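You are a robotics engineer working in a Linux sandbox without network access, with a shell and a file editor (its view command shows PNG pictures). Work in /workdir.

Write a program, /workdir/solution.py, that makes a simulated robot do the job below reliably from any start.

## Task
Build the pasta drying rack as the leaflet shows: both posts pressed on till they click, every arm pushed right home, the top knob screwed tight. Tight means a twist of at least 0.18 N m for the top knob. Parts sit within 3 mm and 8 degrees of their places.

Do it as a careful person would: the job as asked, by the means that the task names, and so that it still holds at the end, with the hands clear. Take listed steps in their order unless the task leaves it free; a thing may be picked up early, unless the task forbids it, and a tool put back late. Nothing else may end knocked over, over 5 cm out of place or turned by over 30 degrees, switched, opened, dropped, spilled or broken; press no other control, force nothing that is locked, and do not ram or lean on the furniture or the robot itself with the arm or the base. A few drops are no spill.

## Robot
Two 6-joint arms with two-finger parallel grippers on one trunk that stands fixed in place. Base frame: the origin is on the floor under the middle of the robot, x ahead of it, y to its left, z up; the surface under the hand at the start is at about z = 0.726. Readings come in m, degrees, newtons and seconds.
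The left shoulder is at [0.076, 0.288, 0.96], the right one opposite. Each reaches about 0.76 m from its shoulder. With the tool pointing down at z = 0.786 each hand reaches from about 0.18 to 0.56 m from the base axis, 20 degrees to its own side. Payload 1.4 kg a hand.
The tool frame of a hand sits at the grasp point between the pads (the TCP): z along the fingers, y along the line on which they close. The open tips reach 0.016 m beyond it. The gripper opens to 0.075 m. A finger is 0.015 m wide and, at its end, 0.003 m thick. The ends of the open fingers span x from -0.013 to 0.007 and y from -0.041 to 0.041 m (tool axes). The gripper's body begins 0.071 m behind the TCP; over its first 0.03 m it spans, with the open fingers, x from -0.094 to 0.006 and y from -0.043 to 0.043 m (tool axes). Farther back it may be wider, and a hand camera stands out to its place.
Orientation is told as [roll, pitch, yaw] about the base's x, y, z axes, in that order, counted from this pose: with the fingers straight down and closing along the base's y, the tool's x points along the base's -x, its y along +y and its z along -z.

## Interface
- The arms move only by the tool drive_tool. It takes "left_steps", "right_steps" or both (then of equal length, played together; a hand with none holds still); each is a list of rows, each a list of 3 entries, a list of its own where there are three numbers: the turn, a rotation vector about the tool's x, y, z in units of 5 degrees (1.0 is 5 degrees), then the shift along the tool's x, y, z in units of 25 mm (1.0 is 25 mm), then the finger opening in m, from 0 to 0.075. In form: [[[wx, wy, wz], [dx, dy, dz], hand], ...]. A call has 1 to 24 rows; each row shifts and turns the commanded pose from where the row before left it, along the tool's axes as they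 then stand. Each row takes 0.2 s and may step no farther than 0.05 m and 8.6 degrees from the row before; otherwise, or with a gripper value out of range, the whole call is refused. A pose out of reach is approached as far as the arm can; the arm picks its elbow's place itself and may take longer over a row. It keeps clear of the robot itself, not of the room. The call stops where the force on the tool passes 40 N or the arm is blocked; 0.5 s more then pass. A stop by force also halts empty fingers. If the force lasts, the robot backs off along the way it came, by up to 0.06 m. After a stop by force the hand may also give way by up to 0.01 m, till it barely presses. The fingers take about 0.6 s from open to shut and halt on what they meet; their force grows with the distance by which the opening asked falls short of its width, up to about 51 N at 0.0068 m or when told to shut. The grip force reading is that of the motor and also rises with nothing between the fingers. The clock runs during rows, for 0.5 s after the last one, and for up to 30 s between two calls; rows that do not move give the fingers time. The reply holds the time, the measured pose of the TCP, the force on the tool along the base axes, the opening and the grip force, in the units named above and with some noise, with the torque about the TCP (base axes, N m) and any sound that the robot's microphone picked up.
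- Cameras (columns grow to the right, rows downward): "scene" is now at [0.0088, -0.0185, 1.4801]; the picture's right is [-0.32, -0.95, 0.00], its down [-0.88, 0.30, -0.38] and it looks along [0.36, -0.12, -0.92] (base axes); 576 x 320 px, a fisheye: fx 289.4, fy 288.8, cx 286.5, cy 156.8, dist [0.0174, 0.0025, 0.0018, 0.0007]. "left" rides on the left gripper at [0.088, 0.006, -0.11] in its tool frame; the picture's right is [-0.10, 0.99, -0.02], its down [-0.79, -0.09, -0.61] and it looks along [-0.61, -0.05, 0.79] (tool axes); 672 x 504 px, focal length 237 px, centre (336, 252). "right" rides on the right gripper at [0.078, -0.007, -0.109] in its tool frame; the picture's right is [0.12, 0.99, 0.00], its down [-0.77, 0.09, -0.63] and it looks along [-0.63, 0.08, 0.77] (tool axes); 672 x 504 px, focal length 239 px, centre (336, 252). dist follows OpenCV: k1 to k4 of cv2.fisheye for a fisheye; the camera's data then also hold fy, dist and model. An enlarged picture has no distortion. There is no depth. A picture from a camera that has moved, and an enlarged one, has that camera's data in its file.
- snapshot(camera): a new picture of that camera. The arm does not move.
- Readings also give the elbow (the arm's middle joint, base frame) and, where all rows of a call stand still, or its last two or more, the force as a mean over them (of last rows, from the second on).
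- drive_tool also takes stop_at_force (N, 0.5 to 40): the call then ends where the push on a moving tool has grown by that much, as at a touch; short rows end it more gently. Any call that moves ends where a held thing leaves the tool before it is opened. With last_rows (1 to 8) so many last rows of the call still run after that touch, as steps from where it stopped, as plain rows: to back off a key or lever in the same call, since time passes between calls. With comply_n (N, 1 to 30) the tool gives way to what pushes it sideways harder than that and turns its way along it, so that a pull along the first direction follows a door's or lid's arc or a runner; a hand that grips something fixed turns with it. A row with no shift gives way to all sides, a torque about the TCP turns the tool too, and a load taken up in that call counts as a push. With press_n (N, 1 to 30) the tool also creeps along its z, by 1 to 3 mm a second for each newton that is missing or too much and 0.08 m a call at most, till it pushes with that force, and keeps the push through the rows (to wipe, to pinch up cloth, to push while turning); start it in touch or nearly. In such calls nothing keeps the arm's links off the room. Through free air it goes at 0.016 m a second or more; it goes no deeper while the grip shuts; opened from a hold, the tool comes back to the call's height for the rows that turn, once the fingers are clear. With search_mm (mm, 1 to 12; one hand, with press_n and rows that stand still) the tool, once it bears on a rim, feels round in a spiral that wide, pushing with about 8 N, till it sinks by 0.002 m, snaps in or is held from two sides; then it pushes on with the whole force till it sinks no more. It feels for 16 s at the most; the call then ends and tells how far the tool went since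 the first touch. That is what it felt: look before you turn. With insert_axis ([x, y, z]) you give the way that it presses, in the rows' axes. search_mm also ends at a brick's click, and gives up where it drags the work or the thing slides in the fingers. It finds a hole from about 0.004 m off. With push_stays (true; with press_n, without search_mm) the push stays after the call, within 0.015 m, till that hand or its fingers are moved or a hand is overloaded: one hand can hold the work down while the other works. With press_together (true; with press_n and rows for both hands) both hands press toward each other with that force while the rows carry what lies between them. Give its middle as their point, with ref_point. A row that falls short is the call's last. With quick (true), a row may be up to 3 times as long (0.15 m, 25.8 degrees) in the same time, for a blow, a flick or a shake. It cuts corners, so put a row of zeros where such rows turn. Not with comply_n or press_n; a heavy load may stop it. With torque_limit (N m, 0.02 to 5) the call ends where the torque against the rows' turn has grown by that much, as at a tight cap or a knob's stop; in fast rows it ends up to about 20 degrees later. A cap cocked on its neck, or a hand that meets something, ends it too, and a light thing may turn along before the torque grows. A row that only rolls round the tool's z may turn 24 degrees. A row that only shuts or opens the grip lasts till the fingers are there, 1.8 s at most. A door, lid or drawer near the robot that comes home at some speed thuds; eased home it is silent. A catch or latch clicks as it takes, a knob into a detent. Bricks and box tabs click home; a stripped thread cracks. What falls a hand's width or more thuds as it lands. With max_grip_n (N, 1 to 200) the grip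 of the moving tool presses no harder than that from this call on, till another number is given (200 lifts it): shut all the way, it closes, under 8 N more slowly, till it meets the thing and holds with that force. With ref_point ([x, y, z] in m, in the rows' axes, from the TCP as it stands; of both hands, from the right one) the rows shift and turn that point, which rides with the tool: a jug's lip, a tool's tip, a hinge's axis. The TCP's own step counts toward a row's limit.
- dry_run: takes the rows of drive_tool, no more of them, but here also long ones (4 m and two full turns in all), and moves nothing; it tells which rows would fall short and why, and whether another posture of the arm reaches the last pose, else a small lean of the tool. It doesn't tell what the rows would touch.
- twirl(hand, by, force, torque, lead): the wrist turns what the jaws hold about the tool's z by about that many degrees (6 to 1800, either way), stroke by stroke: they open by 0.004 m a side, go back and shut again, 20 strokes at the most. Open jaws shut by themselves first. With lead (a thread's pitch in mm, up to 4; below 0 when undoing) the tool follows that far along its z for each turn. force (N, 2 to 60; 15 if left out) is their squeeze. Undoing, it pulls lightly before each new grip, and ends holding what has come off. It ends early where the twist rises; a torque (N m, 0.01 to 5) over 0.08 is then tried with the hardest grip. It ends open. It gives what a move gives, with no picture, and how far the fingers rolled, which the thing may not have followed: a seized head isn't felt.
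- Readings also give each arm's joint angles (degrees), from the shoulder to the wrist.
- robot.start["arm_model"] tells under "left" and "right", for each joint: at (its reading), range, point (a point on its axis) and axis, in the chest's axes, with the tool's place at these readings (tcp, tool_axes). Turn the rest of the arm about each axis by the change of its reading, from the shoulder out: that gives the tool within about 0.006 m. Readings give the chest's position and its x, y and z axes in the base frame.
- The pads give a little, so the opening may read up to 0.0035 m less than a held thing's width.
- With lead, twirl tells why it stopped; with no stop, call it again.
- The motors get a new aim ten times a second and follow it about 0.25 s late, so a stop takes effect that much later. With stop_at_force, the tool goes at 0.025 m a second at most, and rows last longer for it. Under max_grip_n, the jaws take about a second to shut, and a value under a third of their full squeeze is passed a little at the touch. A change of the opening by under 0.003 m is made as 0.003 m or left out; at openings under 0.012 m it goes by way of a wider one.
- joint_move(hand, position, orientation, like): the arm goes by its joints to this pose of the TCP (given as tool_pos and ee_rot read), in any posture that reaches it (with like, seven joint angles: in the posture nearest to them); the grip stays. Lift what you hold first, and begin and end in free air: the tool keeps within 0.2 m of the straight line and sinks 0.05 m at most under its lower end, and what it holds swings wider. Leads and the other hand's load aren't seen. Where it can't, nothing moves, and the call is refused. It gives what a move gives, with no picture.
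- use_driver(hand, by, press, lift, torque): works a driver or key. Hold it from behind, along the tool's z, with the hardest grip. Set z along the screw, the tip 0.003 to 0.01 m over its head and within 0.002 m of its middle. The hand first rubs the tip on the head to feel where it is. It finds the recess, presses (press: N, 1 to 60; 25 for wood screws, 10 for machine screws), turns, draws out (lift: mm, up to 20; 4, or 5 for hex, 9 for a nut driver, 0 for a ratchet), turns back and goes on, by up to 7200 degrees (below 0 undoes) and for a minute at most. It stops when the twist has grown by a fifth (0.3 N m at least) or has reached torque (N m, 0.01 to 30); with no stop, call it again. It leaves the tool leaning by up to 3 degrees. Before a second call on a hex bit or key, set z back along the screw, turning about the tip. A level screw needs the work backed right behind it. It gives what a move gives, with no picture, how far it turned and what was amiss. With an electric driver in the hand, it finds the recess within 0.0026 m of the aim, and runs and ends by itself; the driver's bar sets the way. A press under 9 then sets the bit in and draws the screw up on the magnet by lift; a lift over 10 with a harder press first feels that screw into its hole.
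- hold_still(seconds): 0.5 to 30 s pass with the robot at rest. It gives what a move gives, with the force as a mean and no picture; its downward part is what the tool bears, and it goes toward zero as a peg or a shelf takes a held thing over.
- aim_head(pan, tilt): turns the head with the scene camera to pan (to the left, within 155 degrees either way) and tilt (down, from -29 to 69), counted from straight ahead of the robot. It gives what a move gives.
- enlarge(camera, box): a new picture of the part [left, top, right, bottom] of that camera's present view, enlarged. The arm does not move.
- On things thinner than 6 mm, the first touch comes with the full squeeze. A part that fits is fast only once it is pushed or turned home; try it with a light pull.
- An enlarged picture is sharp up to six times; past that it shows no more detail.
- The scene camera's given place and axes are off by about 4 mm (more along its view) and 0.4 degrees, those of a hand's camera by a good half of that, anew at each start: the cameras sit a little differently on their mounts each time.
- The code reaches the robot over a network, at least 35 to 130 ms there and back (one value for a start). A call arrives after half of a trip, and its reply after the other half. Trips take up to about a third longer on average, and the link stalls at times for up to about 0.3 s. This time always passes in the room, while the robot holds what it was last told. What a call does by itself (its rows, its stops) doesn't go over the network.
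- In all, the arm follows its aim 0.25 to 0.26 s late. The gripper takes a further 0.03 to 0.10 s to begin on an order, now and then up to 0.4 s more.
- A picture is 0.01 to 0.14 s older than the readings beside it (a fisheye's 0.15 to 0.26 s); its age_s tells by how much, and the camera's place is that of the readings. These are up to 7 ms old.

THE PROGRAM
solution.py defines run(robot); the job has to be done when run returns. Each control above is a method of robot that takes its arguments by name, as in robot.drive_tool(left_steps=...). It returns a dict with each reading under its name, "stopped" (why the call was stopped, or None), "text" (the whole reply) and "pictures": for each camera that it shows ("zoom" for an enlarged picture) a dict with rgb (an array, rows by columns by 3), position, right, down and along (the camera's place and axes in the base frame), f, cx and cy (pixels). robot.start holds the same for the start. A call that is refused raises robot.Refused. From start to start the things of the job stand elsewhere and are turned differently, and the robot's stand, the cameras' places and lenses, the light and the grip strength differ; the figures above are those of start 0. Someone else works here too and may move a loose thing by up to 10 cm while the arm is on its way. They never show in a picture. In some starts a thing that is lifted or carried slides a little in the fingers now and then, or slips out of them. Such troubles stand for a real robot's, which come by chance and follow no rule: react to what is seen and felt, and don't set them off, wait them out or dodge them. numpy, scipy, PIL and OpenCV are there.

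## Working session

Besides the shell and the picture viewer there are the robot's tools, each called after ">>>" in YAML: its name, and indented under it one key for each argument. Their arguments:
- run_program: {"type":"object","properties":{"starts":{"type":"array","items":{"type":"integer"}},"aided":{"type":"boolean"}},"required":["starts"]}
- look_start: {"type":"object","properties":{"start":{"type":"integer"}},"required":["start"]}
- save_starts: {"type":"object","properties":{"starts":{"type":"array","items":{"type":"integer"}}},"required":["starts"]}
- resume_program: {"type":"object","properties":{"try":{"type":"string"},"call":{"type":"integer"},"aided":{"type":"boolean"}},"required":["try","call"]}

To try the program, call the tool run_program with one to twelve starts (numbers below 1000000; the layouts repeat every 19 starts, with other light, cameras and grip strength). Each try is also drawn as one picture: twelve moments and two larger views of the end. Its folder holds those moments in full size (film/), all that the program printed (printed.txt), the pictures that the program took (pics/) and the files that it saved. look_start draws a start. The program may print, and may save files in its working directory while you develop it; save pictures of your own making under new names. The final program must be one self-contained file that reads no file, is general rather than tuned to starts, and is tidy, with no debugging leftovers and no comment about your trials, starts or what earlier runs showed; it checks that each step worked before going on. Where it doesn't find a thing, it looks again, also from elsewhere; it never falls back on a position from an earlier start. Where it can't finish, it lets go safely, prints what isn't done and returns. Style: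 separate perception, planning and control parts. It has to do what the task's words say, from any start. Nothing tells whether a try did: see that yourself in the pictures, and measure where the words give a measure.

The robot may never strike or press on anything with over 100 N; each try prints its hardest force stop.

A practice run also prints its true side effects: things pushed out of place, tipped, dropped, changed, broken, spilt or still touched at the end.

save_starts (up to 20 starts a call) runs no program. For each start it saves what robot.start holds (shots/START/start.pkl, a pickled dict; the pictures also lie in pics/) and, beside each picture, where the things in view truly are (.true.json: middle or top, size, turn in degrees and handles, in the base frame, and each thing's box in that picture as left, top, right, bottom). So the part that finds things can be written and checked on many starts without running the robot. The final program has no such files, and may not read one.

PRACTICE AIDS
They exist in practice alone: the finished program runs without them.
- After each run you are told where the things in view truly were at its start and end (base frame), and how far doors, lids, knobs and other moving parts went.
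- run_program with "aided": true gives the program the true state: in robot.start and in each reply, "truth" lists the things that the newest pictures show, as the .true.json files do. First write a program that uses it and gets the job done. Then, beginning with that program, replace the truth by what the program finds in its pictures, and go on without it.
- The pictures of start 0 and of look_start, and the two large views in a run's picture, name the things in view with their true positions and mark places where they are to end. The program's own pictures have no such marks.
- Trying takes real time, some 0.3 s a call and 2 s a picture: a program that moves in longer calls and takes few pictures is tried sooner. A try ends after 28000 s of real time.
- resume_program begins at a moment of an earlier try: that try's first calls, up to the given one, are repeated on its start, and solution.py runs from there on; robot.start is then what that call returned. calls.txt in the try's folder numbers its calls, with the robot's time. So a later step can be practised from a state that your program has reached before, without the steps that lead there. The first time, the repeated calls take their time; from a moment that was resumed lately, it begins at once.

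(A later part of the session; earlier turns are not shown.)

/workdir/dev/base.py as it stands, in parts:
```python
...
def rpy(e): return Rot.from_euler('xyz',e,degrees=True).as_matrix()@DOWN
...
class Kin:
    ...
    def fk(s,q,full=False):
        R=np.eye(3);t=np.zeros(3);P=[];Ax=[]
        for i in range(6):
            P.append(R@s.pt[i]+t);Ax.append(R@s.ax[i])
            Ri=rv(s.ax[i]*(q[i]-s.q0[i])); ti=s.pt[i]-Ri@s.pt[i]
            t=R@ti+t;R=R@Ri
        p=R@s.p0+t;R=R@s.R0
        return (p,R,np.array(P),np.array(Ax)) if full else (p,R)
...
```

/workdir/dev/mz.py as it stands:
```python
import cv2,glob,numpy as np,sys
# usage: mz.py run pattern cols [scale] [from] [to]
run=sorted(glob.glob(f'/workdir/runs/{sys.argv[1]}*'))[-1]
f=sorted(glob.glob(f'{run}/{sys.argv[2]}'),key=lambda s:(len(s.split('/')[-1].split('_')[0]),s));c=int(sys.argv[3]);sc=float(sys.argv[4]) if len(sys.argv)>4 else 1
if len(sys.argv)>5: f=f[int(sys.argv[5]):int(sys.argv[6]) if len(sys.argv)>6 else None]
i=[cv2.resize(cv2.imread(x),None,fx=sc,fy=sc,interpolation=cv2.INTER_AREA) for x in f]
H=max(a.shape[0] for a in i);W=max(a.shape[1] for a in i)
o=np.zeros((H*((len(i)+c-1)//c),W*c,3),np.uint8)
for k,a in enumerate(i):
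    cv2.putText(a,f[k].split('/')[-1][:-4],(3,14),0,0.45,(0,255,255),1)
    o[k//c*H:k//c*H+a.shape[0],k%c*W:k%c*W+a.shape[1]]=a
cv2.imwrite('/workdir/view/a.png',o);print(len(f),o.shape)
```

View /workdir/view/a.png

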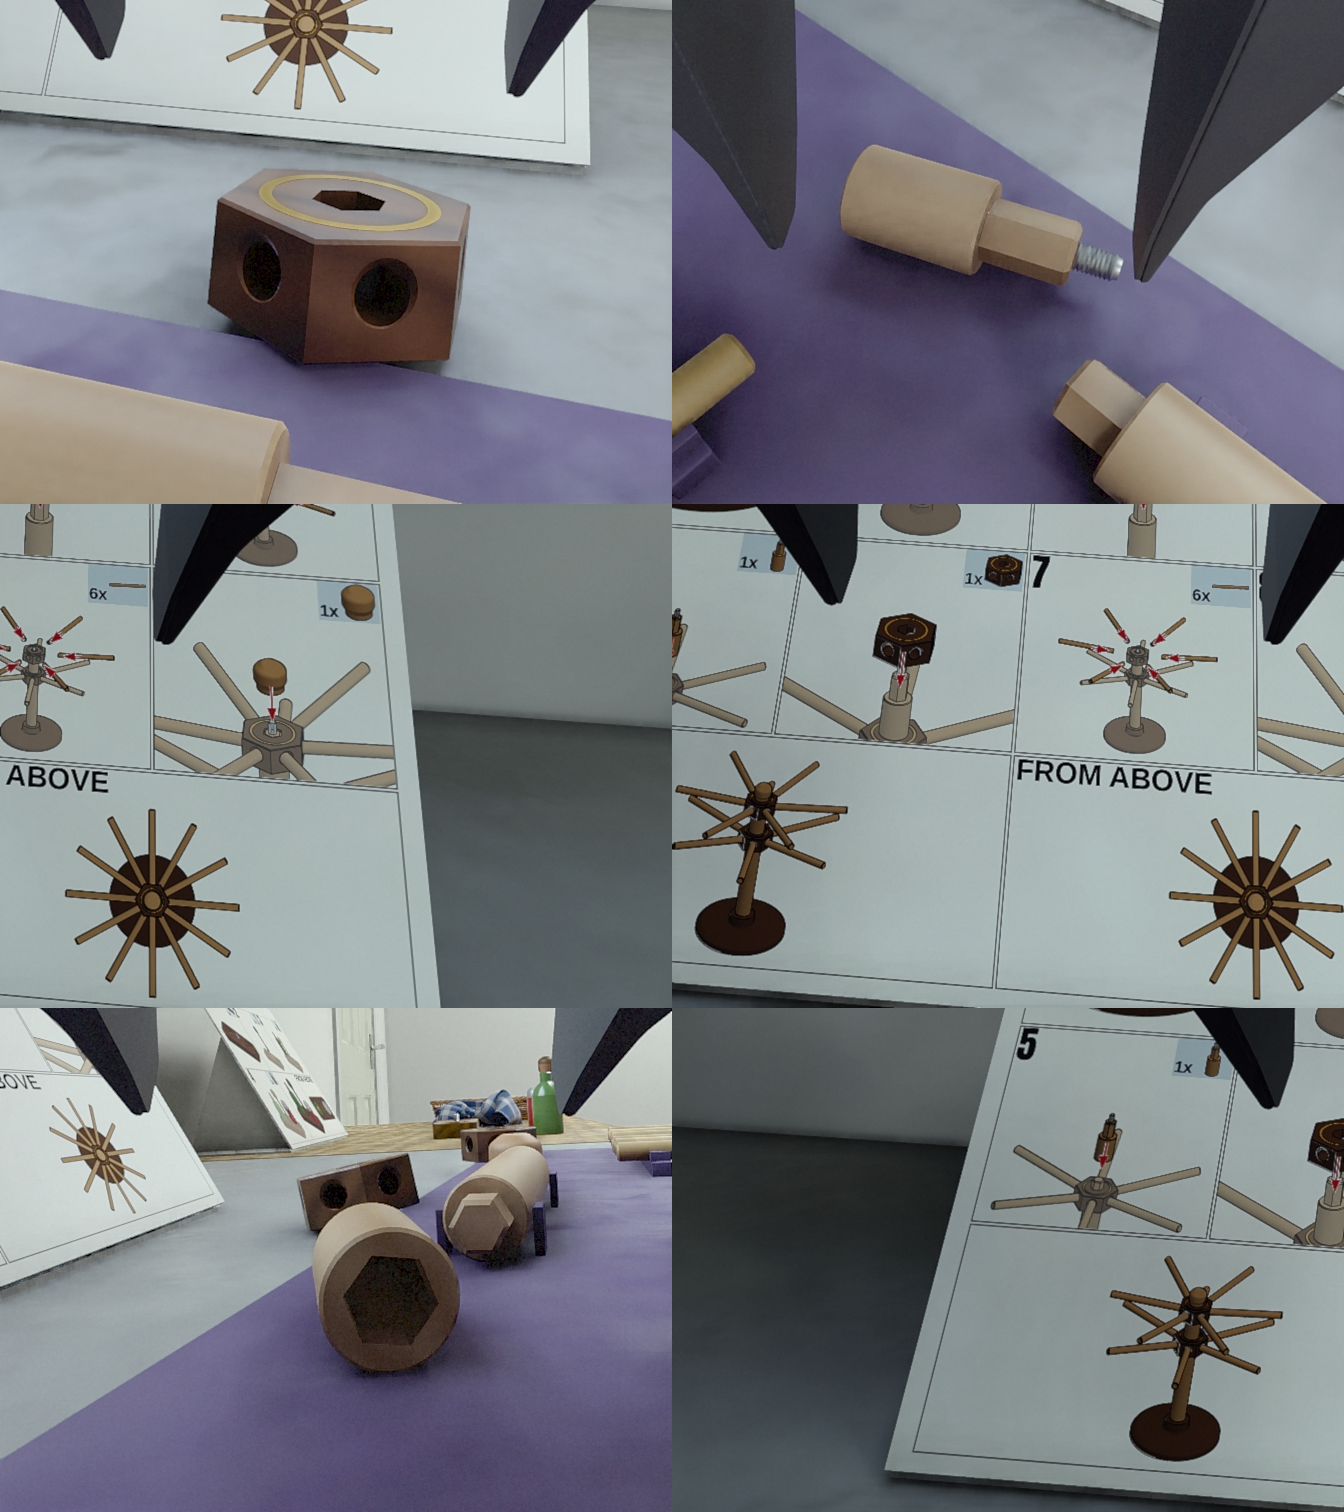

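```bash
cd /workdir; cat > dev/k1.py <<'E'
exec(open('dev/base.py').read())
for s in (0,1,5):
  d=pickle.load(open(f'shots/{s}/start.pkl','rb'))
  for h in('left','right'):
    k=Kin(d['arm_model'][h],np.array(d['chest position']),d['chest axes'])
    p,R,P,A=k.fk(np.radians([0,0,90,0,90,0]),True)
    if s==0: print(h,p,'\n',R,'\n',np.c_[P,A])
    else: print(h,p,P[3],P[4],P[5])
    c=d['pictures'][h];Rt=rpy(d[h+'_ee_rot'])
    print('  cam',Rt.T@(c['position']-d[h+'_tool_pos']),Rt.T@c['along'],Rt.T@c['right'],c['f'])
E
python3 dev/k1.py
```

```text
left [0.5652 0.2999 1.2401] 
 [[ 0.0002  0.0004  1.    ]
 [ 0.0001  1.     -0.0004]
 [-1.      0.0001  0.0002]] 
 [[ 0.0599  0.3     0.9191  0.      0.     -1.    ]
 [ 0.0799  0.2999  0.96    0.0003  1.      0.    ]
 [ 0.0798  0.3     1.224   0.0003  1.      0.    ]
 [ 0.3249  0.2999  1.2841  0.0003  1.      0.    ]
 [ 0.3989  0.2999  1.3236 -0.0002  0.      1.    ]
 [ 0.4342  0.2999  1.2841 -1.      0.0004 -0.0002]]
  cam [ 0.0881  0.0072 -0.1106] [-0.6044 -0.0475  0.7952] [-0.0994  0.995  -0.0161] 236.9
right [ 0.565  -0.3002  1.2401] 
 [[ 0.0002  0.0004  1.    ]
 [ 0.      1.     -0.0004]
 [-1.      0.      0.0002]] 
 [[ 0.0597 -0.3     0.9191  0.      0.      1.    ]
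 [ 0.0797 -0.3     0.96    0.0003  1.      0.    ]
 [ 0.0797 -0.3     1.224   0.0003  1.     -0.    ]
 [ 0.3247 -0.3001  1.284   0.0003  1.     -0.    ]
 [ 0.3986 -0.3002  1.3236  0.0003 -0.     -1.    ]
 [ 0.434  -0.3002  1.284   1.     -0.0004  0.0002]]
  cam [ 0.0777 -0.0068 -0.108 ] [-0.6279  0.0802  0.7741] [ 0.1247  0.9922 -0.0015] 238.7
left [0.5653 0.3    1.2401] [0.325  0.2999 1.2841] [0.399  0.3    1.3236] [0.4343 0.3    1.2841]
  cam [ 0.0758  0.0032 -0.106 ] [-0.5724 -0.1128  0.8122] [-0.0527  0.9934  0.1008] 239.4
right [ 0.5653 -0.2999  1.2401] [ 0.325  -0.2999  1.2841] [ 0.399  -0.3     1.3236] [ 0.4343 -0.3     1.2842]
  cam [ 0.0849 -0.0133 -0.1062] [-0.6268  0.1036  0.7721] [ 0.1241  0.9918 -0.0324] 245.4
left [0.5656 0.2995 1.2398] [0.3252 0.2996 1.2838] [0.3993 0.2996 1.3233] [0.4345 0.2996 1.2838]
  cam [ 0.0778  0.0046 -0.1071] [-0.6144 -0.0563  0.7869] [-0.1099  0.9939 -0.0146] 235.9
right [ 0.5653 -0.3005  1.2399] [ 0.325  -0.3003  1.2839] [ 0.3991 -0.3004  1.3234] [ 0.4343 -0.3004  1.2839]
  cam [ 0.0789 -0.01   -0.107 ] [-0.6002  0.0164  0.7998] [ 0.0165  0.9999 -0.0081] 255.2
```

```bash
cd /workdir; mkdir -p src; cat > src/a_geometry.py <<'E'
import itertools

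import cv2
import numpy as np
from scipy.optimize import least_squares
from scipy.spatial.transform import Rotation

# ======================================================================================
# Geometry: poses are 4 x 4 matrices, lengths are metres, angles are radians
# ======================================================================================

MM = 0.001
DEG = np.pi / 180
X, Y, Z = np.eye(3)
HANDS = ("left", "right")


def unit(v):
    v = np.asarray(v, float)
    return v / (np.linalg.norm(v, axis=-1, keepdims=True) + 1e-12)


def norm(v):
    return np.linalg.norm(v, axis=-1)


def wrap(angle, period=2 * np.pi):
    return (angle + period / 2) % period - period / 2


def heading(v):
    return np.arctan2(v[..., 1], v[..., 0])


def rot_exp(v):
    return cv2.Rodrigues(np.asarray(v, float))[0]


def rot_log(rotation):
    return Rotation.from_matrix(rotation[..., :3, :3]).as_rotvec()


def pose(rotation=np.eye(3), position=(0, 0, 0)):
    T = np.eye(4)
    T[:3, :3], T[:3, 3] = rotation[:3, :3], position
    return T


def shift(*v):
    return pose(position=np.ravel(v))


def turn(axis, angle):
    """Rotation about coordinate axis 0, 1 or 2; an array of angles gives an array of poses."""
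    angle = np.asarray(angle, float)
    T = np.tile(np.eye(4), angle.shape + (1, 1))
    i, j = (axis + 1) % 3, (axis + 2) % 3
    T[..., i, i] = T[..., j, j] = np.cos(angle)
    T[..., j, i] = np.sin(angle)
    T[..., i, j] = -T[..., j, i]
    return T


def inv(T):
    return np.linalg.inv(T)


def place(T, points):
    return np.asarray(points, float) @ T[:3, :3].T + T[:3, 3]


def nudge(step):
    """The pose of a small step: three shifts, then a rotation vector."""
    return pose(rot_exp(step[3:6]), step[:3])


def gap(T):
    """The inverse of nudge."""
    return np.r_[T[:3, 3], rot_log(T)]


def frame(z_axis, x_hint, position=(0, 0, 0)):
    z = unit(z_axis)
    y = unit(np.cross(z, x_hint))
    return pose(np.c_[np.cross(y, z), y, z], position)


def blend(A, B, t):
    rotation = A[:3, :3] @ rot_exp(t * rot_log(inv(A) @ B))
    return pose(rotation, (1 - t) * A[:3, 3] + t * B[:3, 3])


def angle_between(a, b):
    return np.arccos(np.clip(unit(a) @ unit(b), -1, 1))


class Kinematics:
    """Closed-form kinematics of one arm. All methods also take stacks of poses or joints."""

    LIMITS = np.array([[-148, 173], [-88, 118], [2, 175], [-88, 88], [2, 178], [-118, 118]]) * DEG
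    SHOULDER, UPPER, FORE, WRIST = 0.02, 0.264, (0.245, 0.06), 0.074
    TOOL = turn(1, np.pi / 2) @ shift(0.044, 0, 0.1663)

    def __init__(self, hand, chest):
        self.sign = 1 if hand == "right" else -1
        self.base = np.add(chest, (0.06, -0.3 * self.sign, 0))

    def links(self, q):
        """The frames of the six joints and of the tool."""
        q, s = np.moveaxis(np.asarray(q, float), -1, 0), self.sign
        steps = [shift(self.base) @ turn(2, s * q[0]),
                 shift(self.SHOULDER, 0, 0) @ turn(1, q[1]),
                 shift(0, 0, self.UPPER) @ turn(1, q[2] - np.pi / 2),
                 shift(self.FORE[0], 0, self.FORE[1]) @ turn(1, q[3]),
                 shift(self.WRIST, 0, 0) @ turn(2, -s * (q[4] - np.pi / 2)),
                 turn(0, s * q[5]), self.TOOL]
        return list(itertools.accumulate(steps, np.matmul))

    def forward(self, q):
        return self.links(q)[-1]

    def inverse(self, T):
        """Joint angles for a tool pose, nan where it is beyond the arm's length."""
        W = T @ inv(self.TOOL)
        w = W[..., :3, 3] - self.base
        swing = heading(w)
        M = turn(2, -swing) @ W
        pitch = np.arctan2(-M[..., 2, 0], M[..., 0, 0])
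        yaw = np.arcsin(np.clip(M[..., 1, 0], -1, 1))
        roll = np.arctan2(-M[..., 1, 2], M[..., 1, 1])
        out = norm(w[..., :2]) - self.SHOULDER - self.WRIST * np.cos(pitch)
        up = w[..., 2] + self.WRIST * np.sin(pitch)
        a, b, c = self.UPPER, np.hypot(*self.FORE), np.hypot(out, up)
        with np.errstate(invalid="ignore"):
            lift = np.arctan2(out, up) - np.arccos((a * a + c * c - b * b) / (2 * a * c))
            bend = np.arccos((c * c - a * a - b * b) / (2 * a * b)) + np.arctan2(self.FORE[1], self.FORE[0])
        s = self.sign
        return np.stack([s * swing, lift, bend, pitch - lift - bend + np.pi / 2, np.pi / 2 - s * yaw, s * roll], -1)

    def jacobian(self, q):
        frames, s = self.links(q), self.sign
        axes = np.array([k * F[:3, i] for F, i, k in zip(frames, (2, 1, 1, 1, 2, 0), (s, 1, 1, 1, -s, s))])
        levers = frames[-1][:3, 3] - np.array([F[:3, 3] for F in frames[:6]])
        return np.r_[np.cross(axes, levers).T, axes.T]

    def margin(self, q):
        """How far the joints are from their ends and from a stretched elbow; below 0 is out of reach."""
        room = np.minimum(q - self.LIMITS[:, 0], self.LIMITS[:, 1] - q) - np.array([0, 0, 22, 0, 8, 0]) * DEG
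        return np.nan_to_num(room.min(-1), nan=-1.0)


def read_pose(reply, hand):
    rotation = Rotation.from_euler("xyz", reply[hand + "_ee_rot"], degrees=True).as_matrix()
    return pose(rotation @ np.diag([-1.0, 1.0, -1.0]), reply[hand + "_tool_pos"])


E
cat > dev/base.py <<'E'
import time, pickle, os
np.set_printoptions(precision=3,suppress=True,linewidth=170)
def TP(p,e=(0,0,0)): return read_pose({'a_ee_rot':e,'a_tool_pos':p},'a')
def rpy_of(T): return Rotation.from_matrix(T[:3,:3]@np.diag([-1.,1,-1])).as_euler('xyz',degrees=True)
E
cat > dev/t.py <<'E'
def run(robot):
    K={h:Kinematics(h,robot.start['chest position']) for h in HANDS}
    cmd={};log=[];last=[robot.start]
    def go(h,qs,tag):
        rows=[]
        for q in qs:
            T=K[h].forward(q);g=gap(inv(cmd[h])@T);cmd[h]=T
            rows.append([list(g[3:]/DEG/5),list(g[:3]/0.025),0.075])
        for i in range(0,len(rows),24):
            r=robot.drive_tool(**{h+'_steps':rows[i:i+24]})
            if r['stopped'] or 'short' in r['text']: print(r['text'][:300])
        log.append((tag,h,np.array(qs[-1]),r))
    def path(h,q1):
        q0=K[h].inverse(cmd[h]);n=2
        while True:
            qs=np.linspace(q0,q1,n+1);T=K[h].forward(qs);D=inv(T[:-1])@T[1:]
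            if norm(D[:,:3,3]).max()<0.04 and norm(rot_log(D)).max()<8*DEG: return list(qs[1:])+[q1,q1]
            n+=1
    for h,y in(('left',0.36),('right',-0.45)):
        r=robot.joint_move(hand=h,position=[0.28,y,0.97],orientation=[0,0,0]);cmd[h]=TP([0.28,y,0.97])
        log.append(('jm',h,K[h].inverse(cmd[h]),r))
    print(r['text'])
    h='left';q=K[h].inverse(TP([0.35,0.15,0.92],[0,-20,-20]));go(h,path(h,q),'mv')
    st=np.array([0.15,0.15,0.15,0.3,0.3,0.3])*DEG
    for sg,n in((1,14),(-1,24),(1,20)):
        for i in range(n):
            q=q+sg*st;go(h,[q,q,q],'step')
    rng=np.random.default_rng(0)
    for h in HANDS:
        home=K[h].inverse(TP([0.28,0.36 if h=='left' else -0.45,0.97]))
        n=0
        while n<36:
            e=[rng.uniform(-55,55),rng.uniform(-65,15),rng.uniform(-120,120)]
            T=TP([rng.uniform(0.22,0.5),rng.uniform(-0.15,0.15) if h=='left' else rng.uniform(-0.4,0.05),rng.uniform(0.85,1.02)],e)
            q=K[h].inverse(T)
            if K[h].margin(q)<5*DEG or T[2,2]>-0.35: continue
            c=place(T,[0.08,0,-0.107]);d=T[:3,:3].T@unit(np.array([0.348,-0.105,0.76])-c)
            if abs(d[1])>0.55 or not -0.55<d[0]/d[2]<0.0 or d[2]<0: continue
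            P=path(h,q)
            if K[h].forward(np.array(P))[:,2,3].min()<0.83: continue
            go(h,P,'mv');n+=1
            log.append(('pic',h,q,robot.snapshot(camera=h)['pictures'][h]))
        go(h,path(h,home),'mv')
    pickle.dump(log,open('log.pkl','wb'))
E
cat src/a_geometry.py dev/base.py dev/t.py > solution.py; python3 -c "
exec(open('solution.py').read())
d=pickle.load(open('shots/0/start.pkl','rb'))
for h in HANDS:
    k=Kinematics(h,d['chest position']);T=read_pose(d,h);print(k.inverse(T)/DEG,d[h+'_joint angles'],np.abs(k.forward(k.inverse(T))-T).max())
"
```

```text
[35.698 23.436 81.594 74.789 89.394 35.1  ] [35.7, 23.4, 0.0, 81.7, 74.8, 89.4, 35.1] 5.551115123125783e-16
[19.774 18.769 88.304 72.694 89.34  19.475] [19.8, 18.8, 0.0, 88.3, 72.7, 89.4, 19.5] 2.220446049250313e-16
```

>>> run_program:
  starts: [1]

```text
start 1: the program ran to its end; ended at 283 s after 208 calls; force stops 2, the hardest at 63 N; side effects: rack board is still touched; rack board was pushed out of place; picture: runs/006_start1/film.png
truly, at the start (base frame, m): rack foot middle [0.348, -0.105, 0.759], turned 73.0 degrees; six-sided hub middle [0.53, -0.269, 0.751], turned -111.0 degrees; drying arm middle [0.398, -0.022, 0.757], turned 163.0 degrees; drying arm middle [0.409, 0.016, 0.757], turned 163.0 degrees; drying arm middle [0.421, 0.053, 0.757], turned 163.0 degrees; drying arm middle [0.432, 0.091, 0.757], turned -16.0 degrees; drying arm middle [0.443, 0.129, 0.757], turned 163.0 degrees; drying arm middle [0.454, 0.166, 0.757], turned 163.0 degrees; six-sided hub middle [0.42, -0.497, 0.755], turned -42.0 degrees; drying arm middle [0.313, -0.308, 0.757], turned 163.0 degrees; drying arm middle [0.302, -0.346, 0.757], turned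 163.0 degrees; drying arm middle [0.296, -0.37, 0.757], turned 163.0 degrees; drying arm middle [0.279, -0.421, 0.757], turned 163.0 degrees; drying arm middle [0.268, -0.459, 0.757], turned -16.0 degrees; drying arm middle [0.257, -0.496, 0.757], turned 163.0 degrees; long post middle [0.468, -0.198, 0.756], turned -16.0 degrees
truly, at the end (base frame, m): rack foot middle [0.261, -0.349, 0.759], turned 44.0 degrees; six-sided hub middle [0.528, -0.318, 0.746], turned -33.0 degrees; drying arm middle [0.289, -0.172, 0.757], turned 168.0 degrees; drying arm middle [0.323, -0.139, 0.757], turned 168.0 degrees; drying arm middle [0.331, -0.1, 0.757], turned 168.0 degrees; drying arm middle [0.339, -0.062, 0.757], turned -11.0 degrees; drying arm middle [0.347, -0.023, 0.757], turned 168.0 degrees; drying arm middle [0.355, 0.015, 0.757], turned 168.0 degrees; six-sided hub middle [0.376, -0.648, 0.755], turned -37.0 degrees; drying arm middle [0.254, -0.47, 0.757], turned 168.0 degrees; drying arm middle [0.246, -0.508, 0.757], turned 168.0 degrees; drying arm middle [0.241, -0.532, 0.757], turned 168.0 degrees; drying arm middle [0.23, -0.585, 0.757], turned 168.0 degrees; drying arm middle [0.222, -0.623, 0.757], turned -12.0 degrees; drying arm middle [0.214, -0.662, 0.757], turned 168.0 degrees; long post middle [0.399, -0.346, 0.756], turned -12.0 degrees
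12.9, 0.6, 0.0, 106.6, 72.6, 89.1, -12.6]
left_elbow: [0.0819, 0.3052, 1.2241]
right_tool_p
time_s: 241.6
left_tool_pos: [0.2851, 0.359, 0.9681]
left_ee_rot: [-0.8, -0.4, 0.3]
left_force: [-0.9, -0.1, -0.1]
left_ft_torque: [-0.01, -0.02, -0.01]
left_width: 0.075
left_grip_force: 0.0
left_joint angles: [-12.9, 0.6, 0.0, 106.6, 72.6, 89.1, -12.6]
left_elbow: [0.0819, 0.3052, 1.2241]
right_to
time_s: 242.4
left_tool_pos: [0.2851, 0.359, 0.9681]
left_ee_rot: [-0.8, -0.4, 0.3]
left_force: [0.9, 0.9, -1.0]
left_ft_torque: [-0.02, 0.01, -0.01]
left_width: 0.075
left_grip_force: 0.0
left_joint angles: [-12.9, 0.6, 0.0, 106.6, 72.6, 89.1, -12.6]
left_elbow: [0.0819, 0.3052, 1.2241]
right_tool_
time_s: 246.9
left_tool_pos: [0.2851, 0.359, 0.9681]
left_ee_rot: [-0.8, -0.4, 0.3]
left_force: [-0.6, -0.4, 1.0]
left_ft_torque: [0.01, 0.03, 0.03]
left_width: 0.075
left_grip_force: 0.0
left_joint angles: [-12.9, 0.6, 0.0, 106.6, 72.6, 89.1, -12.6]
left_elbow: [0.0819, 0.3052, 1.2241]
right_tool_p
time_s: 279.0
left_tool_pos: [0.2851, 0.359, 0.9681]
left_ee_rot: [-0.8, -0.4, 0.3]
left_force: [0.8, 0.0, 0.7]
left_ft_torque: [-0.03, 0.01, 0.0]
left_width: 0.075
left_grip_force: 0.0
left_joint angles: [-12.9, 0.6, 0.0, 106.6, 72.6, 89.1, -12.6]
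left_elbow: [0.0819, 0.3052, 1.2241]
right_tool_pos
time_s: 279.9
left_tool_pos: [0.2851, 0.359, 0.9681]
left_ee_rot: [-0.8, -0.4, 0.3]
left_force: [0.5, 0.2, -0.4]
left_ft_torque: [-0.01, 0.04, -0.01]
left_width: 0.075
left_grip_force: 0.1
left_joint angles: [-12.9, 0.6, 0.0, 106.6, 72.6, 89.1, -12.6]
left_elbow: [0.0819, 0.3052, 1.2241]
right_tool_
time_s: 281.1
left_tool_pos: [0.2852, 0.3585, 0.9681]
left_ee_rot: [-0.8, -0.4, 0.3]
left_force: [-0.3, 0.6, 0.3]
left_ft_torque: [-0.02, -0.04, 0.02]
left_width: 0.075
left_grip_force: 0.0
left_joint angles: [-12.8, 0.6, 0.0, 106.6, 72.6, 89.1, -12.6]
left_elbow: [0.0819, 0.3052, 1.2241]
right_tool
time_s: 282.4
left_tool_pos: [0.2852, 0.3585, 0.9681]
left_ee_rot: [-0.8, -0.4, 0.3]
left_force: [0.3, -0.4, 0.9]
left_ft_torque: [0.01, 0.0, -0.03]
left_width: 0.075
left_grip_force: 0.0
left_joint angles: [-12.8, 0.6, 0.0, 106.6, 72.6, 89.1, -12.6]
left_elbow: [0.0819, 0.3052, 1.2241]
right_tool_p
time_s: 283.2
left_tool_pos: [0.2852, 0.3585, 0.9681]
left_ee_rot: [-0.8, -0.4, 0.3]
left_force: [-1.0, -0.3, 0.3]
left_ft_torque: [-0.02, 0.0, -0.01]
left_width: 0.075
left_grip_force: 0.1
left_joint angles: [-12.8, 0.6, 0.0, 106.6, 72.6, 89.1, -12.6]
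left_elbow: [0.0819, 0.3052, 1.2241]
right_tool
```

```bash
cd /workdir; cat > dev/a1.py <<'E'
exec(open('src/a_geometry.py').read());exec(open('dev/base.py').read())
log=pickle.load(open('runs/006_start1/log.pkl','rb'))
K={h:Kinematics(h,[0,0,0.96]) for h in HANDS}
E=[];TT=[]
for tag,h,q,r in log:
    if tag=='pic':continue
    qm=K[h].inverse(read_pose(r,h));qr=np.array(r[h+'_joint angles'])[[0,1,3,4,5,6]]
    tau=-K[h].jacobian(qm).T@np.r_[r[h+'_force'],r[h+'_ft_torque']]
    E.append(q-qr*DEG);TT.append(tau)
    if tag!='mv' or len(E)%6==0: print(tag[0],h[0],' '.join('%6.1f'%x for x in qr),'|',' '.join('%5.2f'%x for x in q/DEG-qr),'|',' '.join('%5.2f'%x for x in tau))
E=np.array(E);TT=np.array(TT)
for j in range(6):
    p=np.polyfit(E[:,j],TT[:,j],1);print(j,p,np.std(TT[:,j]-np.polyval(p,E[:,j])))
E
python3 dev/a1.py
```

```text
j l  -12.4    0.7  105.9   72.9   90.8  -11.8 | -0.40 -0.95  1.24  0.20 -0.80 -1.00 | -0.01  0.64  1.27  0.59  0.01 -0.03
j r  -29.2    5.9   99.2   74.6   89.9  -27.1 | -0.40  0.99  0.37 -1.06  0.10 -2.50 |  0.12  0.52  0.85  0.21 -0.03 -0.04
s l   27.8    4.7  112.0   43.0   92.2    7.1 |  0.07  0.14  1.52 -0.59  0.73  0.46 |  0.18  0.54  0.42 -0.03 -0.05  0.08
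s l   27.9    4.7  112.5   43.0   92.4    7.5 |  0.12  0.29  1.17 -0.29  0.83  0.36 |  0.09  0.67  0.82  0.18 -0.02  0.08
s l   28.0    4.7  112.8   43.0   92.8    7.6 |  0.17  0.44  1.02  0.01  0.73  0.56 |  0.42  0.79  0.56 -0.04 -0.22  0.12
s l   28.0    4.7  113.1   43.0   92.8    7.7 |  0.32  0.59  0.87  0.31  1.03  0.76 |  0.35  0.66  0.51 -0.00 -0.16  0.14
s l   28.3    4.9  113.1   43.3   93.5    8.4 |  0.17  0.54  1.02  0.31  0.63  0.36 |  0.01  0.47  0.49  0.16  0.01  0.05
s l   28.4    4.9  113.4   43.3   93.6    8.7 |  0.22  0.69  0.87  0.61  0.83  0.36 |  0.45  0.48  0.49  0.14 -0.20  0.10
s l   28.6    4.9  113.7   43.5   94.1    8.9 |  0.17  0.84  0.72  0.71  0.63  0.46 | -0.07  0.58  0.34 -0.07  0.04  0.04
s l   28.7    4.9  113.8   43.7   94.1    9.0 |  0.22  0.99  0.77  0.81  0.93  0.66 |  0.32  0.44  0.29  0.00 -0.13  0.10
s l   28.7    5.4  113.8   44.5   94.6    9.5 |  0.37  0.64  0.92  0.31  0.73  0.46 |  0.49  0.25 -0.03 -0.18 -0.23  0.13
s l   28.7    5.5  114.0   44.7   94.7    9.6 |  0.52  0.69  0.87  0.41  0.93  0.66 |  0.37  0.57  0.33 -0.08 -0.18  0.10
s l   28.9    5.6  114.0   44.9   95.2    9.9 |  0.47  0.74  1.02  0.51  0.73  0.66 |  0.03  0.60  0.50  0.03  0.02  0.07
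s l   29.2    5.6  114.5   45.0   95.6   10.2 |  0.32  0.89  0.67  0.71  0.63  0.66 |  0.56  0.51  0.33 -0.04 -0.26  0.13
s l   29.4    5.6  114.5   45.3   95.7   10.6 |  0.27  1.04  0.82  0.71  0.83  0.56 |  0.60  0.80  0.68  0.07 -0.33  0.15
s l   29.7    6.2  114.5   45.8   96.1   10.9 |  0.12  0.59  0.97  0.51  0.73  0.56 |  0.54  0.59  0.96  0.46 -0.27  0.05
s l   29.6    6.2  114.6   45.8   96.0   10.9 |  0.07  0.44  0.72  0.21  0.53  0.26 |  0.15  0.62  0.62  0.12 -0.08  0.05
s l   29.6    6.2  114.6   45.8   96.0   10.9 | -0.08  0.29  0.57 -0.09  0.23 -0.04 |  0.02  0.60  0.76  0.19  0.03  0.00
s l   29.5    6.2  114.5   45.8   96.0   10.9 | -0.13  0.14  0.52 -0.39 -0.07 -0.34 | -0.19  0.22  0.13 -0.05  0.12 -0.02
s l   29.5    6.2  114.5   45.7   95.9   10.8 | -0.28 -0.01  0.37 -0.59 -0.27 -0.54 |  0.01 -0.12 -0.33 -0.24  0.01 -0.06
s l   29.3    6.2  114.5   45.3   95.8   10.6 | -0.23 -0.16  0.22 -0.49 -0.47 -0.64 | -0.28  0.06  0.08 -0.02  0.13 -0.08
s l   29.3    6.2  114.5   45.1   95.8   10.5 | -0.38 -0.31  0.07 -0.59 -0.77 -0.84 | -0.36 -0.22 -0.51 -0.35  0.18 -0.10
s l   29.3    6.2  114.5   45.1   95.7   10.3 | -0.53 -0.46 -0.08 -0.89 -0.97 -0.94 |  0.04 -0.45 -1.01 -0.60 -0.04 -0.06
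s l   29.1    6.2  114.5   44.8   95.3    9.9 | -0.48 -0.61 -0.23 -0.89 -0.87 -0.84 | -0.28 -0.49 -0.85 -0.45  0.16 -0.10
s l   28.8    6.2  114.5   44.4   94.8    9.5 | -0.33 -0.76 -0.38 -0.79 -0.67 -0.74 | -0.38 -0.66 -0.89 -0.38  0.19 -0.07
s l   28.6    6.1  114.5   44.0   94.6    9.2 | -0.28 -0.81 -0.53 -0.69 -0.77 -0.74 | -0.15 -0.76 -0.58 -0.04  0.05 -0.04
s l   28.5    6.1  114.5   43.6   94.4    8.9 | -0.33 -0.96 -0.68 -0.59 -0.87 -0.74 | -0.29 -0.37 -0.02  0.18  0.13 -0.12
s l   28.2    6.1  114.5   43.1   93.7    8.2 | -0.18 -1.11 -0.83 -0.39 -0.47 -0.34 | -0.14 -0.50 -0.05  0.25  0.04 -0.06
s l   28.2    6.1  114.5   42.9   93.7    8.2 | -0.33 -1.26 -0.98 -0.49 -0.77 -0.64 | -0.09 -0.96 -0.92 -0.18  0.00 -0.08
s l   28.2    6.1  114.4   42.9   93.6    8.1 | -0.48 -1.41 -1.03 -0.79 -0.97 -0.84 | -0.26 -1.33 -1.39 -0.33  0.12 -0.09
s l   27.7    5.8  114.3   42.7   92.7    7.2 | -0.13 -1.26 -1.08 -0.89 -0.37 -0.24 | -0.10 -0.97 -1.08 -0.32  0.04 -0.09
s l   27.5    5.8  113.9   42.4   92.5    7.0 | -0.08 -1.41 -0.83 -0.89 -0.47 -0.34 | -0.42 -1.12 -1.29 -0.40  0.18 -0.11
s l   27.5    5.6  113.9   41.9   92.4    7.0 | -0.23 -1.36 -0.98 -0.69 -0.67 -0.64 | -0.06 -0.97 -0.82 -0.11 -0.01 -0.03
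s l   27.4    5.3  114.0   41.5   91.9    6.4 | -0.28 -1.21 -1.23 -0.59 -0.47 -0.34 |  0.02 -0.95 -0.74 -0.04 -0.04 -0.07
s l   27.2    5.1  113.9   41.2   91.7    6.1 | -0.23 -1.16 -1.28 -0.59 -0.57 -0.34 | -0.18 -0.76 -0.81 -0.25  0.07 -0.08
s l   27.1    5.1  113.7   41.0   91.5    5.9 | -0.28 -1.31 -1.23 -0.69 -0.67 -0.44 | -0.32 -0.82 -0.88 -0.24  0.14 -0.08
s l   26.9    5.1  113.1   40.8   91.1    5.7 | -0.23 -1.46 -0.78 -0.79 -0.57 -0.54 | -0.23 -1.08 -1.22 -0.41  0.06 -0.05
s l   26.7    4.9  113.1   40.5   90.8    5.6 | -0.18 -1.41 -0.93 -0.79 -0.57 -0.74 | -0.18 -1.35 -1.41 -0.40  0.05 -0.12
s l   26.7    4.6  112.9   40.2   90.6    5.1 | -0.33 -1.26 -0.88 -0.79 -0.67 -0.54 | -0.48 -1.00 -0.72 -0.01  0.20 -0.11
s l   26.4    4.3  112.9   39.9   90.3    4.9 | -0.18 -1.11 -1.03 -0.79 -0.67 -0.64 | -0.19 -1.19 -1.10 -0.22  0.04 -0.10
s l   26.5    4.4  112.9   39.9   90.3    4.8 | -0.13 -1.06 -0.88 -0.49 -0.37 -0.24 | -0.23 -0.73 -0.70 -0.18  0.13 -0.08
s l   26.5    4.4  112.9   39.9   90.4    4.8 |  0.02 -0.91 -0.73 -0.19 -0.17  0.06 | -0.16 -0.85 -0.53  0.04  0.06 -0.02
s l   26.7    4.4  112.9   39.9   90.4    4.9 | -0.03 -0.76 -0.58  0.11  0.13  0.26 | -0.06 -0.36  0.24  0.43  0.00  0.02
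s l   26.7    4.4  112.9   39.9   90.4    4.9 |  0.12 -0.61 -0.43  0.41  0.43  0.56 |  0.32 -0.66 -0.53 -0.01 -0.19  0.05
s l   26.8    4.4  112.9   39.9   90.5    4.9 |  0.17 -0.46 -0.28  0.71  0.63  0.86 |  0.09  0.01  0.18  0.19 -0.05  0.10
s l   26.8    4.4  112.9   40.3   90.8    5.5 |  0.32 -0.31 -0.13  0.61  0.63  0.56 |  0.54 -0.30 -0.18  0.09 -0.23  0.10
s l   26.9    4.4  112.9   40.4   90.9    5.7 |  0.37 -0.16  0.02  0.81  0.83  0.66 |  0.36 -0.17  0.06  0.23 -0.16  0.11
s l   27.1    4.4  112.9   40.7   91.0    5.9 |  0.32 -0.01  0.17  0.81  1.03  0.76 | -0.03  0.11  0.22  0.17  0.07  0.03
s l   27.1    4.4  112.9   41.2   91.3    6.4 |  0.47  0.14  0.32  0.61  1.03  0.56 |  0.20  0.20  0.37  0.21 -0.06  0.08
s l   27.5    4.4  112.9   41.4   92.0    6.7 |  0.22  0.29  0.47  0.71  0.63  0.56 |  0.24  0.59  0.82  0.37 -0.08  0.13
s l   27.6    4.4  112.9   41.8   92.3    7.2 |  0.27  0.44  0.62  0.61  0.63  0.36 |  0.16  0.48  0.41  0.10 -0.03  0.08
s l   27.6    4.4  113.0   41.9   92.3    7.3 |  0.42  0.59  0.67  0.81  0.93  0.56 |  0.46  0.87  1.53  0.78 -0.21  0.07
s l   27.6    4.4  113.2   42.3   92.5    7.4 |  0.57  0.74  0.62  0.71  1.03  0.76 |  0.38  0.51  0.77  0.39 -0.16  0.09
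s l   27.9    4.4  113.3   42.5   92.9    7.6 |  0.42  0.89  0.67  0.81  0.93  0.86 | -0.07  0.78  1.04  0.43  0.09  0.01
s l   28.4    4.8  113.3   43.2   93.7    8.4 |  0.07  0.64  0.82  0.41  0.43  0.36 |  0.10  0.46  0.41  0.07 -0.03  0.07
s l   28.3    4.8  113.4   43.2   93.7    8.4 |  0.32  0.79  0.87  0.71  0.73  0.66 | -0.23  0.63  0.31 -0.11  0.17  0.05
s l   28.3    4.9  113.9   43.2   93.8    8.8 |  0.47  0.84  0.52  1.01  0.93  0.56 |  0.08  0.61  0.38 -0.08 -0.02  0.07
s l   28.4    5.0  113.9   43.9   94.3    9.0 |  0.52  0.89  0.67  0.61  0.73  0.66 |  0.14  0.74  0.56  0.04 -0.06  0.08
s l   28.4    5.0  114.2   43.9   94.3    9.1 |  0.67  1.04  0.52  0.91  1.03  0.86 |  0.38  0.68  0.62  0.11 -0.20  0.16
s l   28.7    5.2  114.2   44.5   94.8    9.5 |  0.52  0.99  0.67  0.61  0.83  0.76 |  0.01  0.70  0.43 -0.08  0.04  0.06
m l   76.1    0.1  132.0   10.1  135.8   38.2 |  0.25 -1.12  0.67 -0.66  1.02 -1.04 | -0.74  0.49  1.87  1.02  0.43 -0.18
m l   41.8    6.4  103.3   47.3   93.8   44.2 | -0.27 -0.90  0.49 -0.48 -0.56  0.77 | -0.01  0.49  1.73  1.20 -0.02 -0.11
m l   16.8   -7.2  130.7   23.5   56.7  -27.0 | -0.69 -0.77  1.25 -1.27 -1.48 -0.89 |  0.44  0.58  2.09  1.22 -0.18  0.07
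m l   50.4   31.1  111.6  -14.6   80.6  -34.9 |  0.27 -1.20  0.71 -1.02 -0.44 -0.57 |  0.04 -0.21  1.33  0.69 -0.05  0.02
m l   43.3   22.4   75.9   76.6   92.0   92.2 |  0.40  1.48 -1.87  1.12  0.79  0.68 | -0.13 -1.29 -2.65 -1.80 -0.11  0.39
m l   19.2   32.9   83.0   61.5   55.2    8.3 |  0.00 -1.41  0.27  1.13 -1.27  0.36 |  1.20  0.41  2.15  1.74 -0.31  0.08
m r   28.9    9.7  107.4   45.9   97.7   13.8 | -0.28  0.89 -1.13 -0.85  0.42 -0.74 | -0.29 -0.80 -2.26 -1.58  0.29 -0.04
m r   13.8   57.4   90.4   65.5   45.1   47.6 |  0.55 -64.34 29.64 -37.14 23.33  7.06 | -1.74  8.05  3.20 -1.16  1.07  0.18
m r   17.1   44.5  114.7   41.4    6.8  -10.1 | -21.01 -23.36 -11.81 38.90 44.13 -62.90 |  0.21  0.38  0.22 -0.12  0.15 -0.12
m r    6.9   -5.7  146.0   38.8   46.1  116.7 | -1.49 -8.92 -28.00 28.82 34.75 -9.71 | -1.10 -0.12 -1.13 -0.54  0.15  0.26
m r    5.7   33.9  124.5    9.7   16.2  -15.6 | -6.43 -11.62 -34.05 54.79 33.38 -28.86 | -0.56  0.57 -0.44 -0.40  0.48 -0.18
m r  -11.5   38.5  157.8  -40.5    8.2   -2.8 | 44.17 -6.04 -96.91 122.12 64.91 21.62 |  0.08  0.29  0.59  0.24 -0.16  0.11
0 [-0.291  0.093] 0.5819302460815
1 [-1.825 -0.059] 1.1027375434625208
2 [0.633 0.061] 1.4243885724991519
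3 [-0.056 -0.037] 0.874314522029506
4 [ 0.232 -0.035] 0.2662056977339771
5 [0.162 0.03 ] 0.17360493423317003
```

```bash
cd /workdir; cat > dev/a1.py <<'E'
exec(open('src/a_geometry.py').read());exec(open('dev/base.py').read())
log=pickle.load(open('runs/006_start1/log.pkl','rb'))
K={h:Kinematics(h,[0,0,0.96]) for h in HANDS}
base=set(log[5][3]);n=0
for i,(tag,h,q,r) in enumerate(log):
    if tag=='pic':continue
    qr=np.array(r[h+'_joint angles'])[[0,1,3,4,5,6]]
    ex={k:r[k] for k in r if k not in base}
    if r['stopped'] or ex and 'right joints allow' not in str(ex) or np.abs(q/DEG-qr).max()>3:
        print(i,h,r['time_s'],r['stopped'],ex,q/DEG,qr,r[h+'_tool_pos'],r[h+'_ee_rot']);n+=1
        if n>5:break
E
python3 dev/a1.py;  python3 dev/mz.py 006 'film/*.png' 4 0.6
```

```text
144 right 208.3 None {'right hand out of reach, approached as far as the arm can': "row 5 (row 5: the arm would meet the robot's body; short by 0.015 m and 5.0 degrees)", "right joints allow a turn about the tool's z of": [50.0, -100.0]} [ 72.205  17.043 128.992  17.081 152.431  45.84 ] [ 75.5  13.7 121.2  29.4 147.5  67.9] [0.259, -0.0043, 0.8914] [-6.0, -58.7, 2.3]
146 right 212.9 None {"right joints allow a turn about the tool's z of": [70.0, 0.0]} [ -54.631  -12.058  141.532   66.127   30.241 -105.095] [ -1.1   2.9 152.7  26.4  62.8 -36.1] [0.2066, -0.2501, 0.793] [23.7, -13.9, 31.6]
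148 right 213.7 None {'right hand out of reach, approached as far as the arm can': "row 1 (row 1: the arm would meet the robot's body; short by 0.027 m and 7.0 degrees)", "right joints allow a turn about the tool's z of": [70.0, 0.0]} [ -33.597   27.565  106.391   66.486   44.099 -100.426] [ -1.1   2.9 152.7  26.4  62.8 -36.1] [0.2066, -0.2501, 0.793] [23.7, -13.9, 31.6]
150 right 217.2 None {'right hand out of reach, approached as far as the arm can': 'row 14 (row 14: joint 4 at its end (1 is at the shoulder); short by 0.017 m and 6.0 degrees)', "right joints allow a turn about the tool's z of": [70.0, -10.0]} [ 53.546  21.14   89.852  71.578 124.36   75.69 ] [41.7 65.3 67.8 89.6 81.4 43.6] [0.2456, -0.061, 0.796] [-28.1, 34.5, -14.1]
152 right 220.0 None {"right joints allow a turn about the tool's z of": [60.0, -170.0]} [ 14.346  -6.935 120.042  28.355  68.428  54.664] [13.8 57.4 90.4 65.5 45.1 47.6] [0.3238, -0.0906, 0.8021] [-0.8, 53.7, -48.3]
154 right 221.6 stopped in row 5 (right hand): the force on the tool passed its limit at 58 N (the readings are from after the stop); the commanded pose is now the measured one {'right hand out of reach, approached as far as the arm can': 'row 5 (row 5: joint 4 at its end (1 is at the shoulder); short by 0.011 m and 4.0 degrees)', "right joints allow a turn about the tool's z of": [90.0, 0.0], 'stops so far': '1, the hardest at 58 N', 'stopped in row 5 (right hand)': 'the force on the tool passed its limit at 58 N (the readings are from after the stop); the commanded pose is now the measured one'} [ 2.728 26.241 78.449 77.117 85.958  8.309] [11.9 69.2 69.9 89.5 49.6 27.9] [0.3341, -0.1158, 0.8131] [3.2, 59.7, -33.0]
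12 (720, 1536, 3)
```

View /workdir/view/a.png

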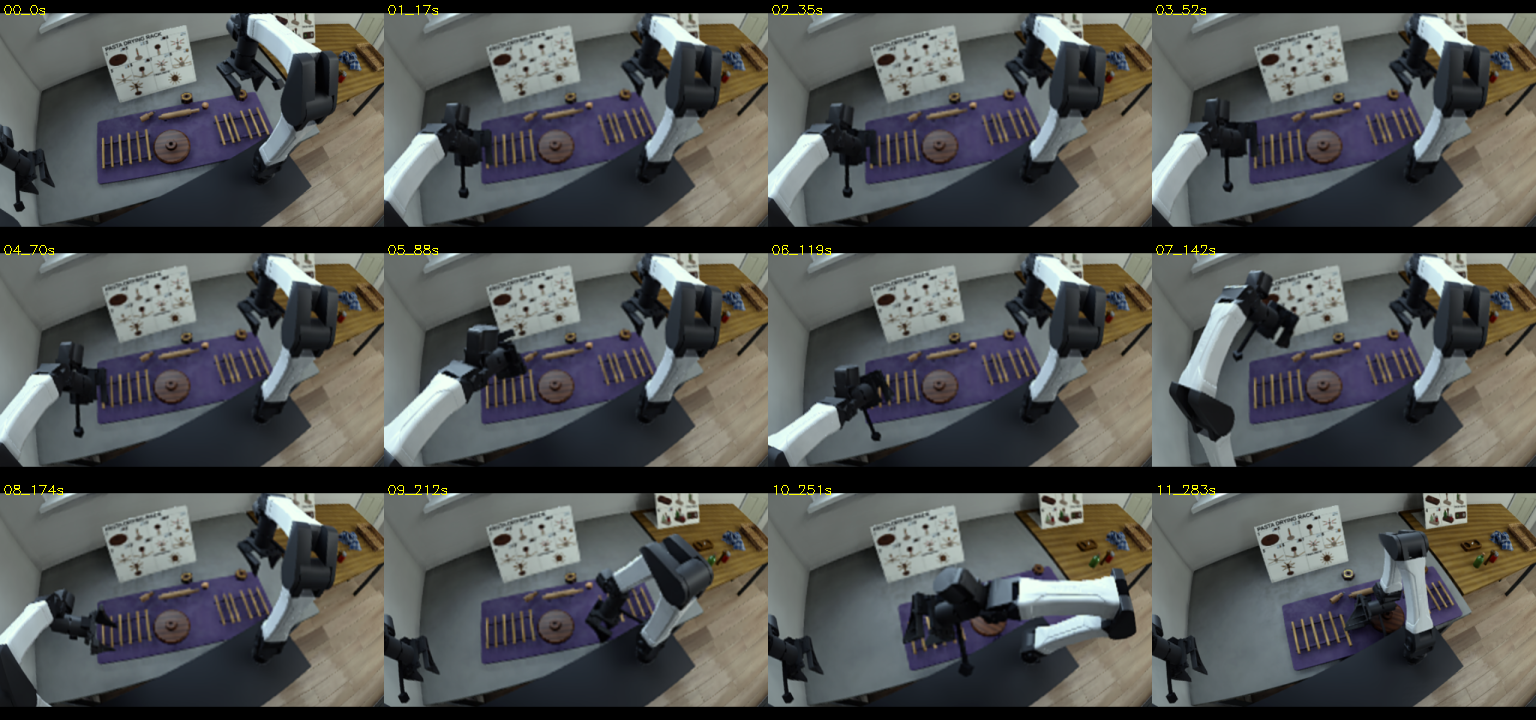

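```bash
cd /workdir; cat >> dev/base.py <<'E'
def proj(c,P):
    P=np.atleast_2d(P)-c['position'];x,y,z=P@c['right'],P@c['down'],P@c['along']
    if c.get('model')=='fisheye':
        r=np.hypot(x,y);th=np.arctan2(r,z);k=c['dist'];td=th*(1+k[0]*th**2+k[1]*th**4+k[2]*th**6+k[3]*th**8)
        return np.c_[c['cx']+c['f']*td*x/r,c['cy']+c['fy']*td*y/r]
    return np.c_[c['cx']+c['f']*x/z,c['cy']+c['f']*y/z]
E
cat > dev/t.py <<'E'
def run(robot):
    for h,s in(('left',1),('right',-1)):
        r=robot.joint_move(hand=h,position=[0.23,0.46*s,0.98],orientation=[0,-10,40*s])
        if r['stopped']:print(r['stopped'])
    robot.aim_head(pan=0,tilt=58)
    c=robot.snapshot(camera='scene')['pictures']['scene']
    out=[c,robot.enlarge(camera='scene',box=[128,0,448,320])['pictures']['zoom']]
    for u in (160,288,416):
        for v in (125,215):
            out.append(robot.enlarge(camera='scene',box=[u-68,v-68,u+68,v+68])['pictures']['zoom'])
    pickle.dump(out,open('log.pkl','wb'))
E
cat src/a_geometry.py dev/base.py dev/t.py > solution.py
```

```text
(no output)
```

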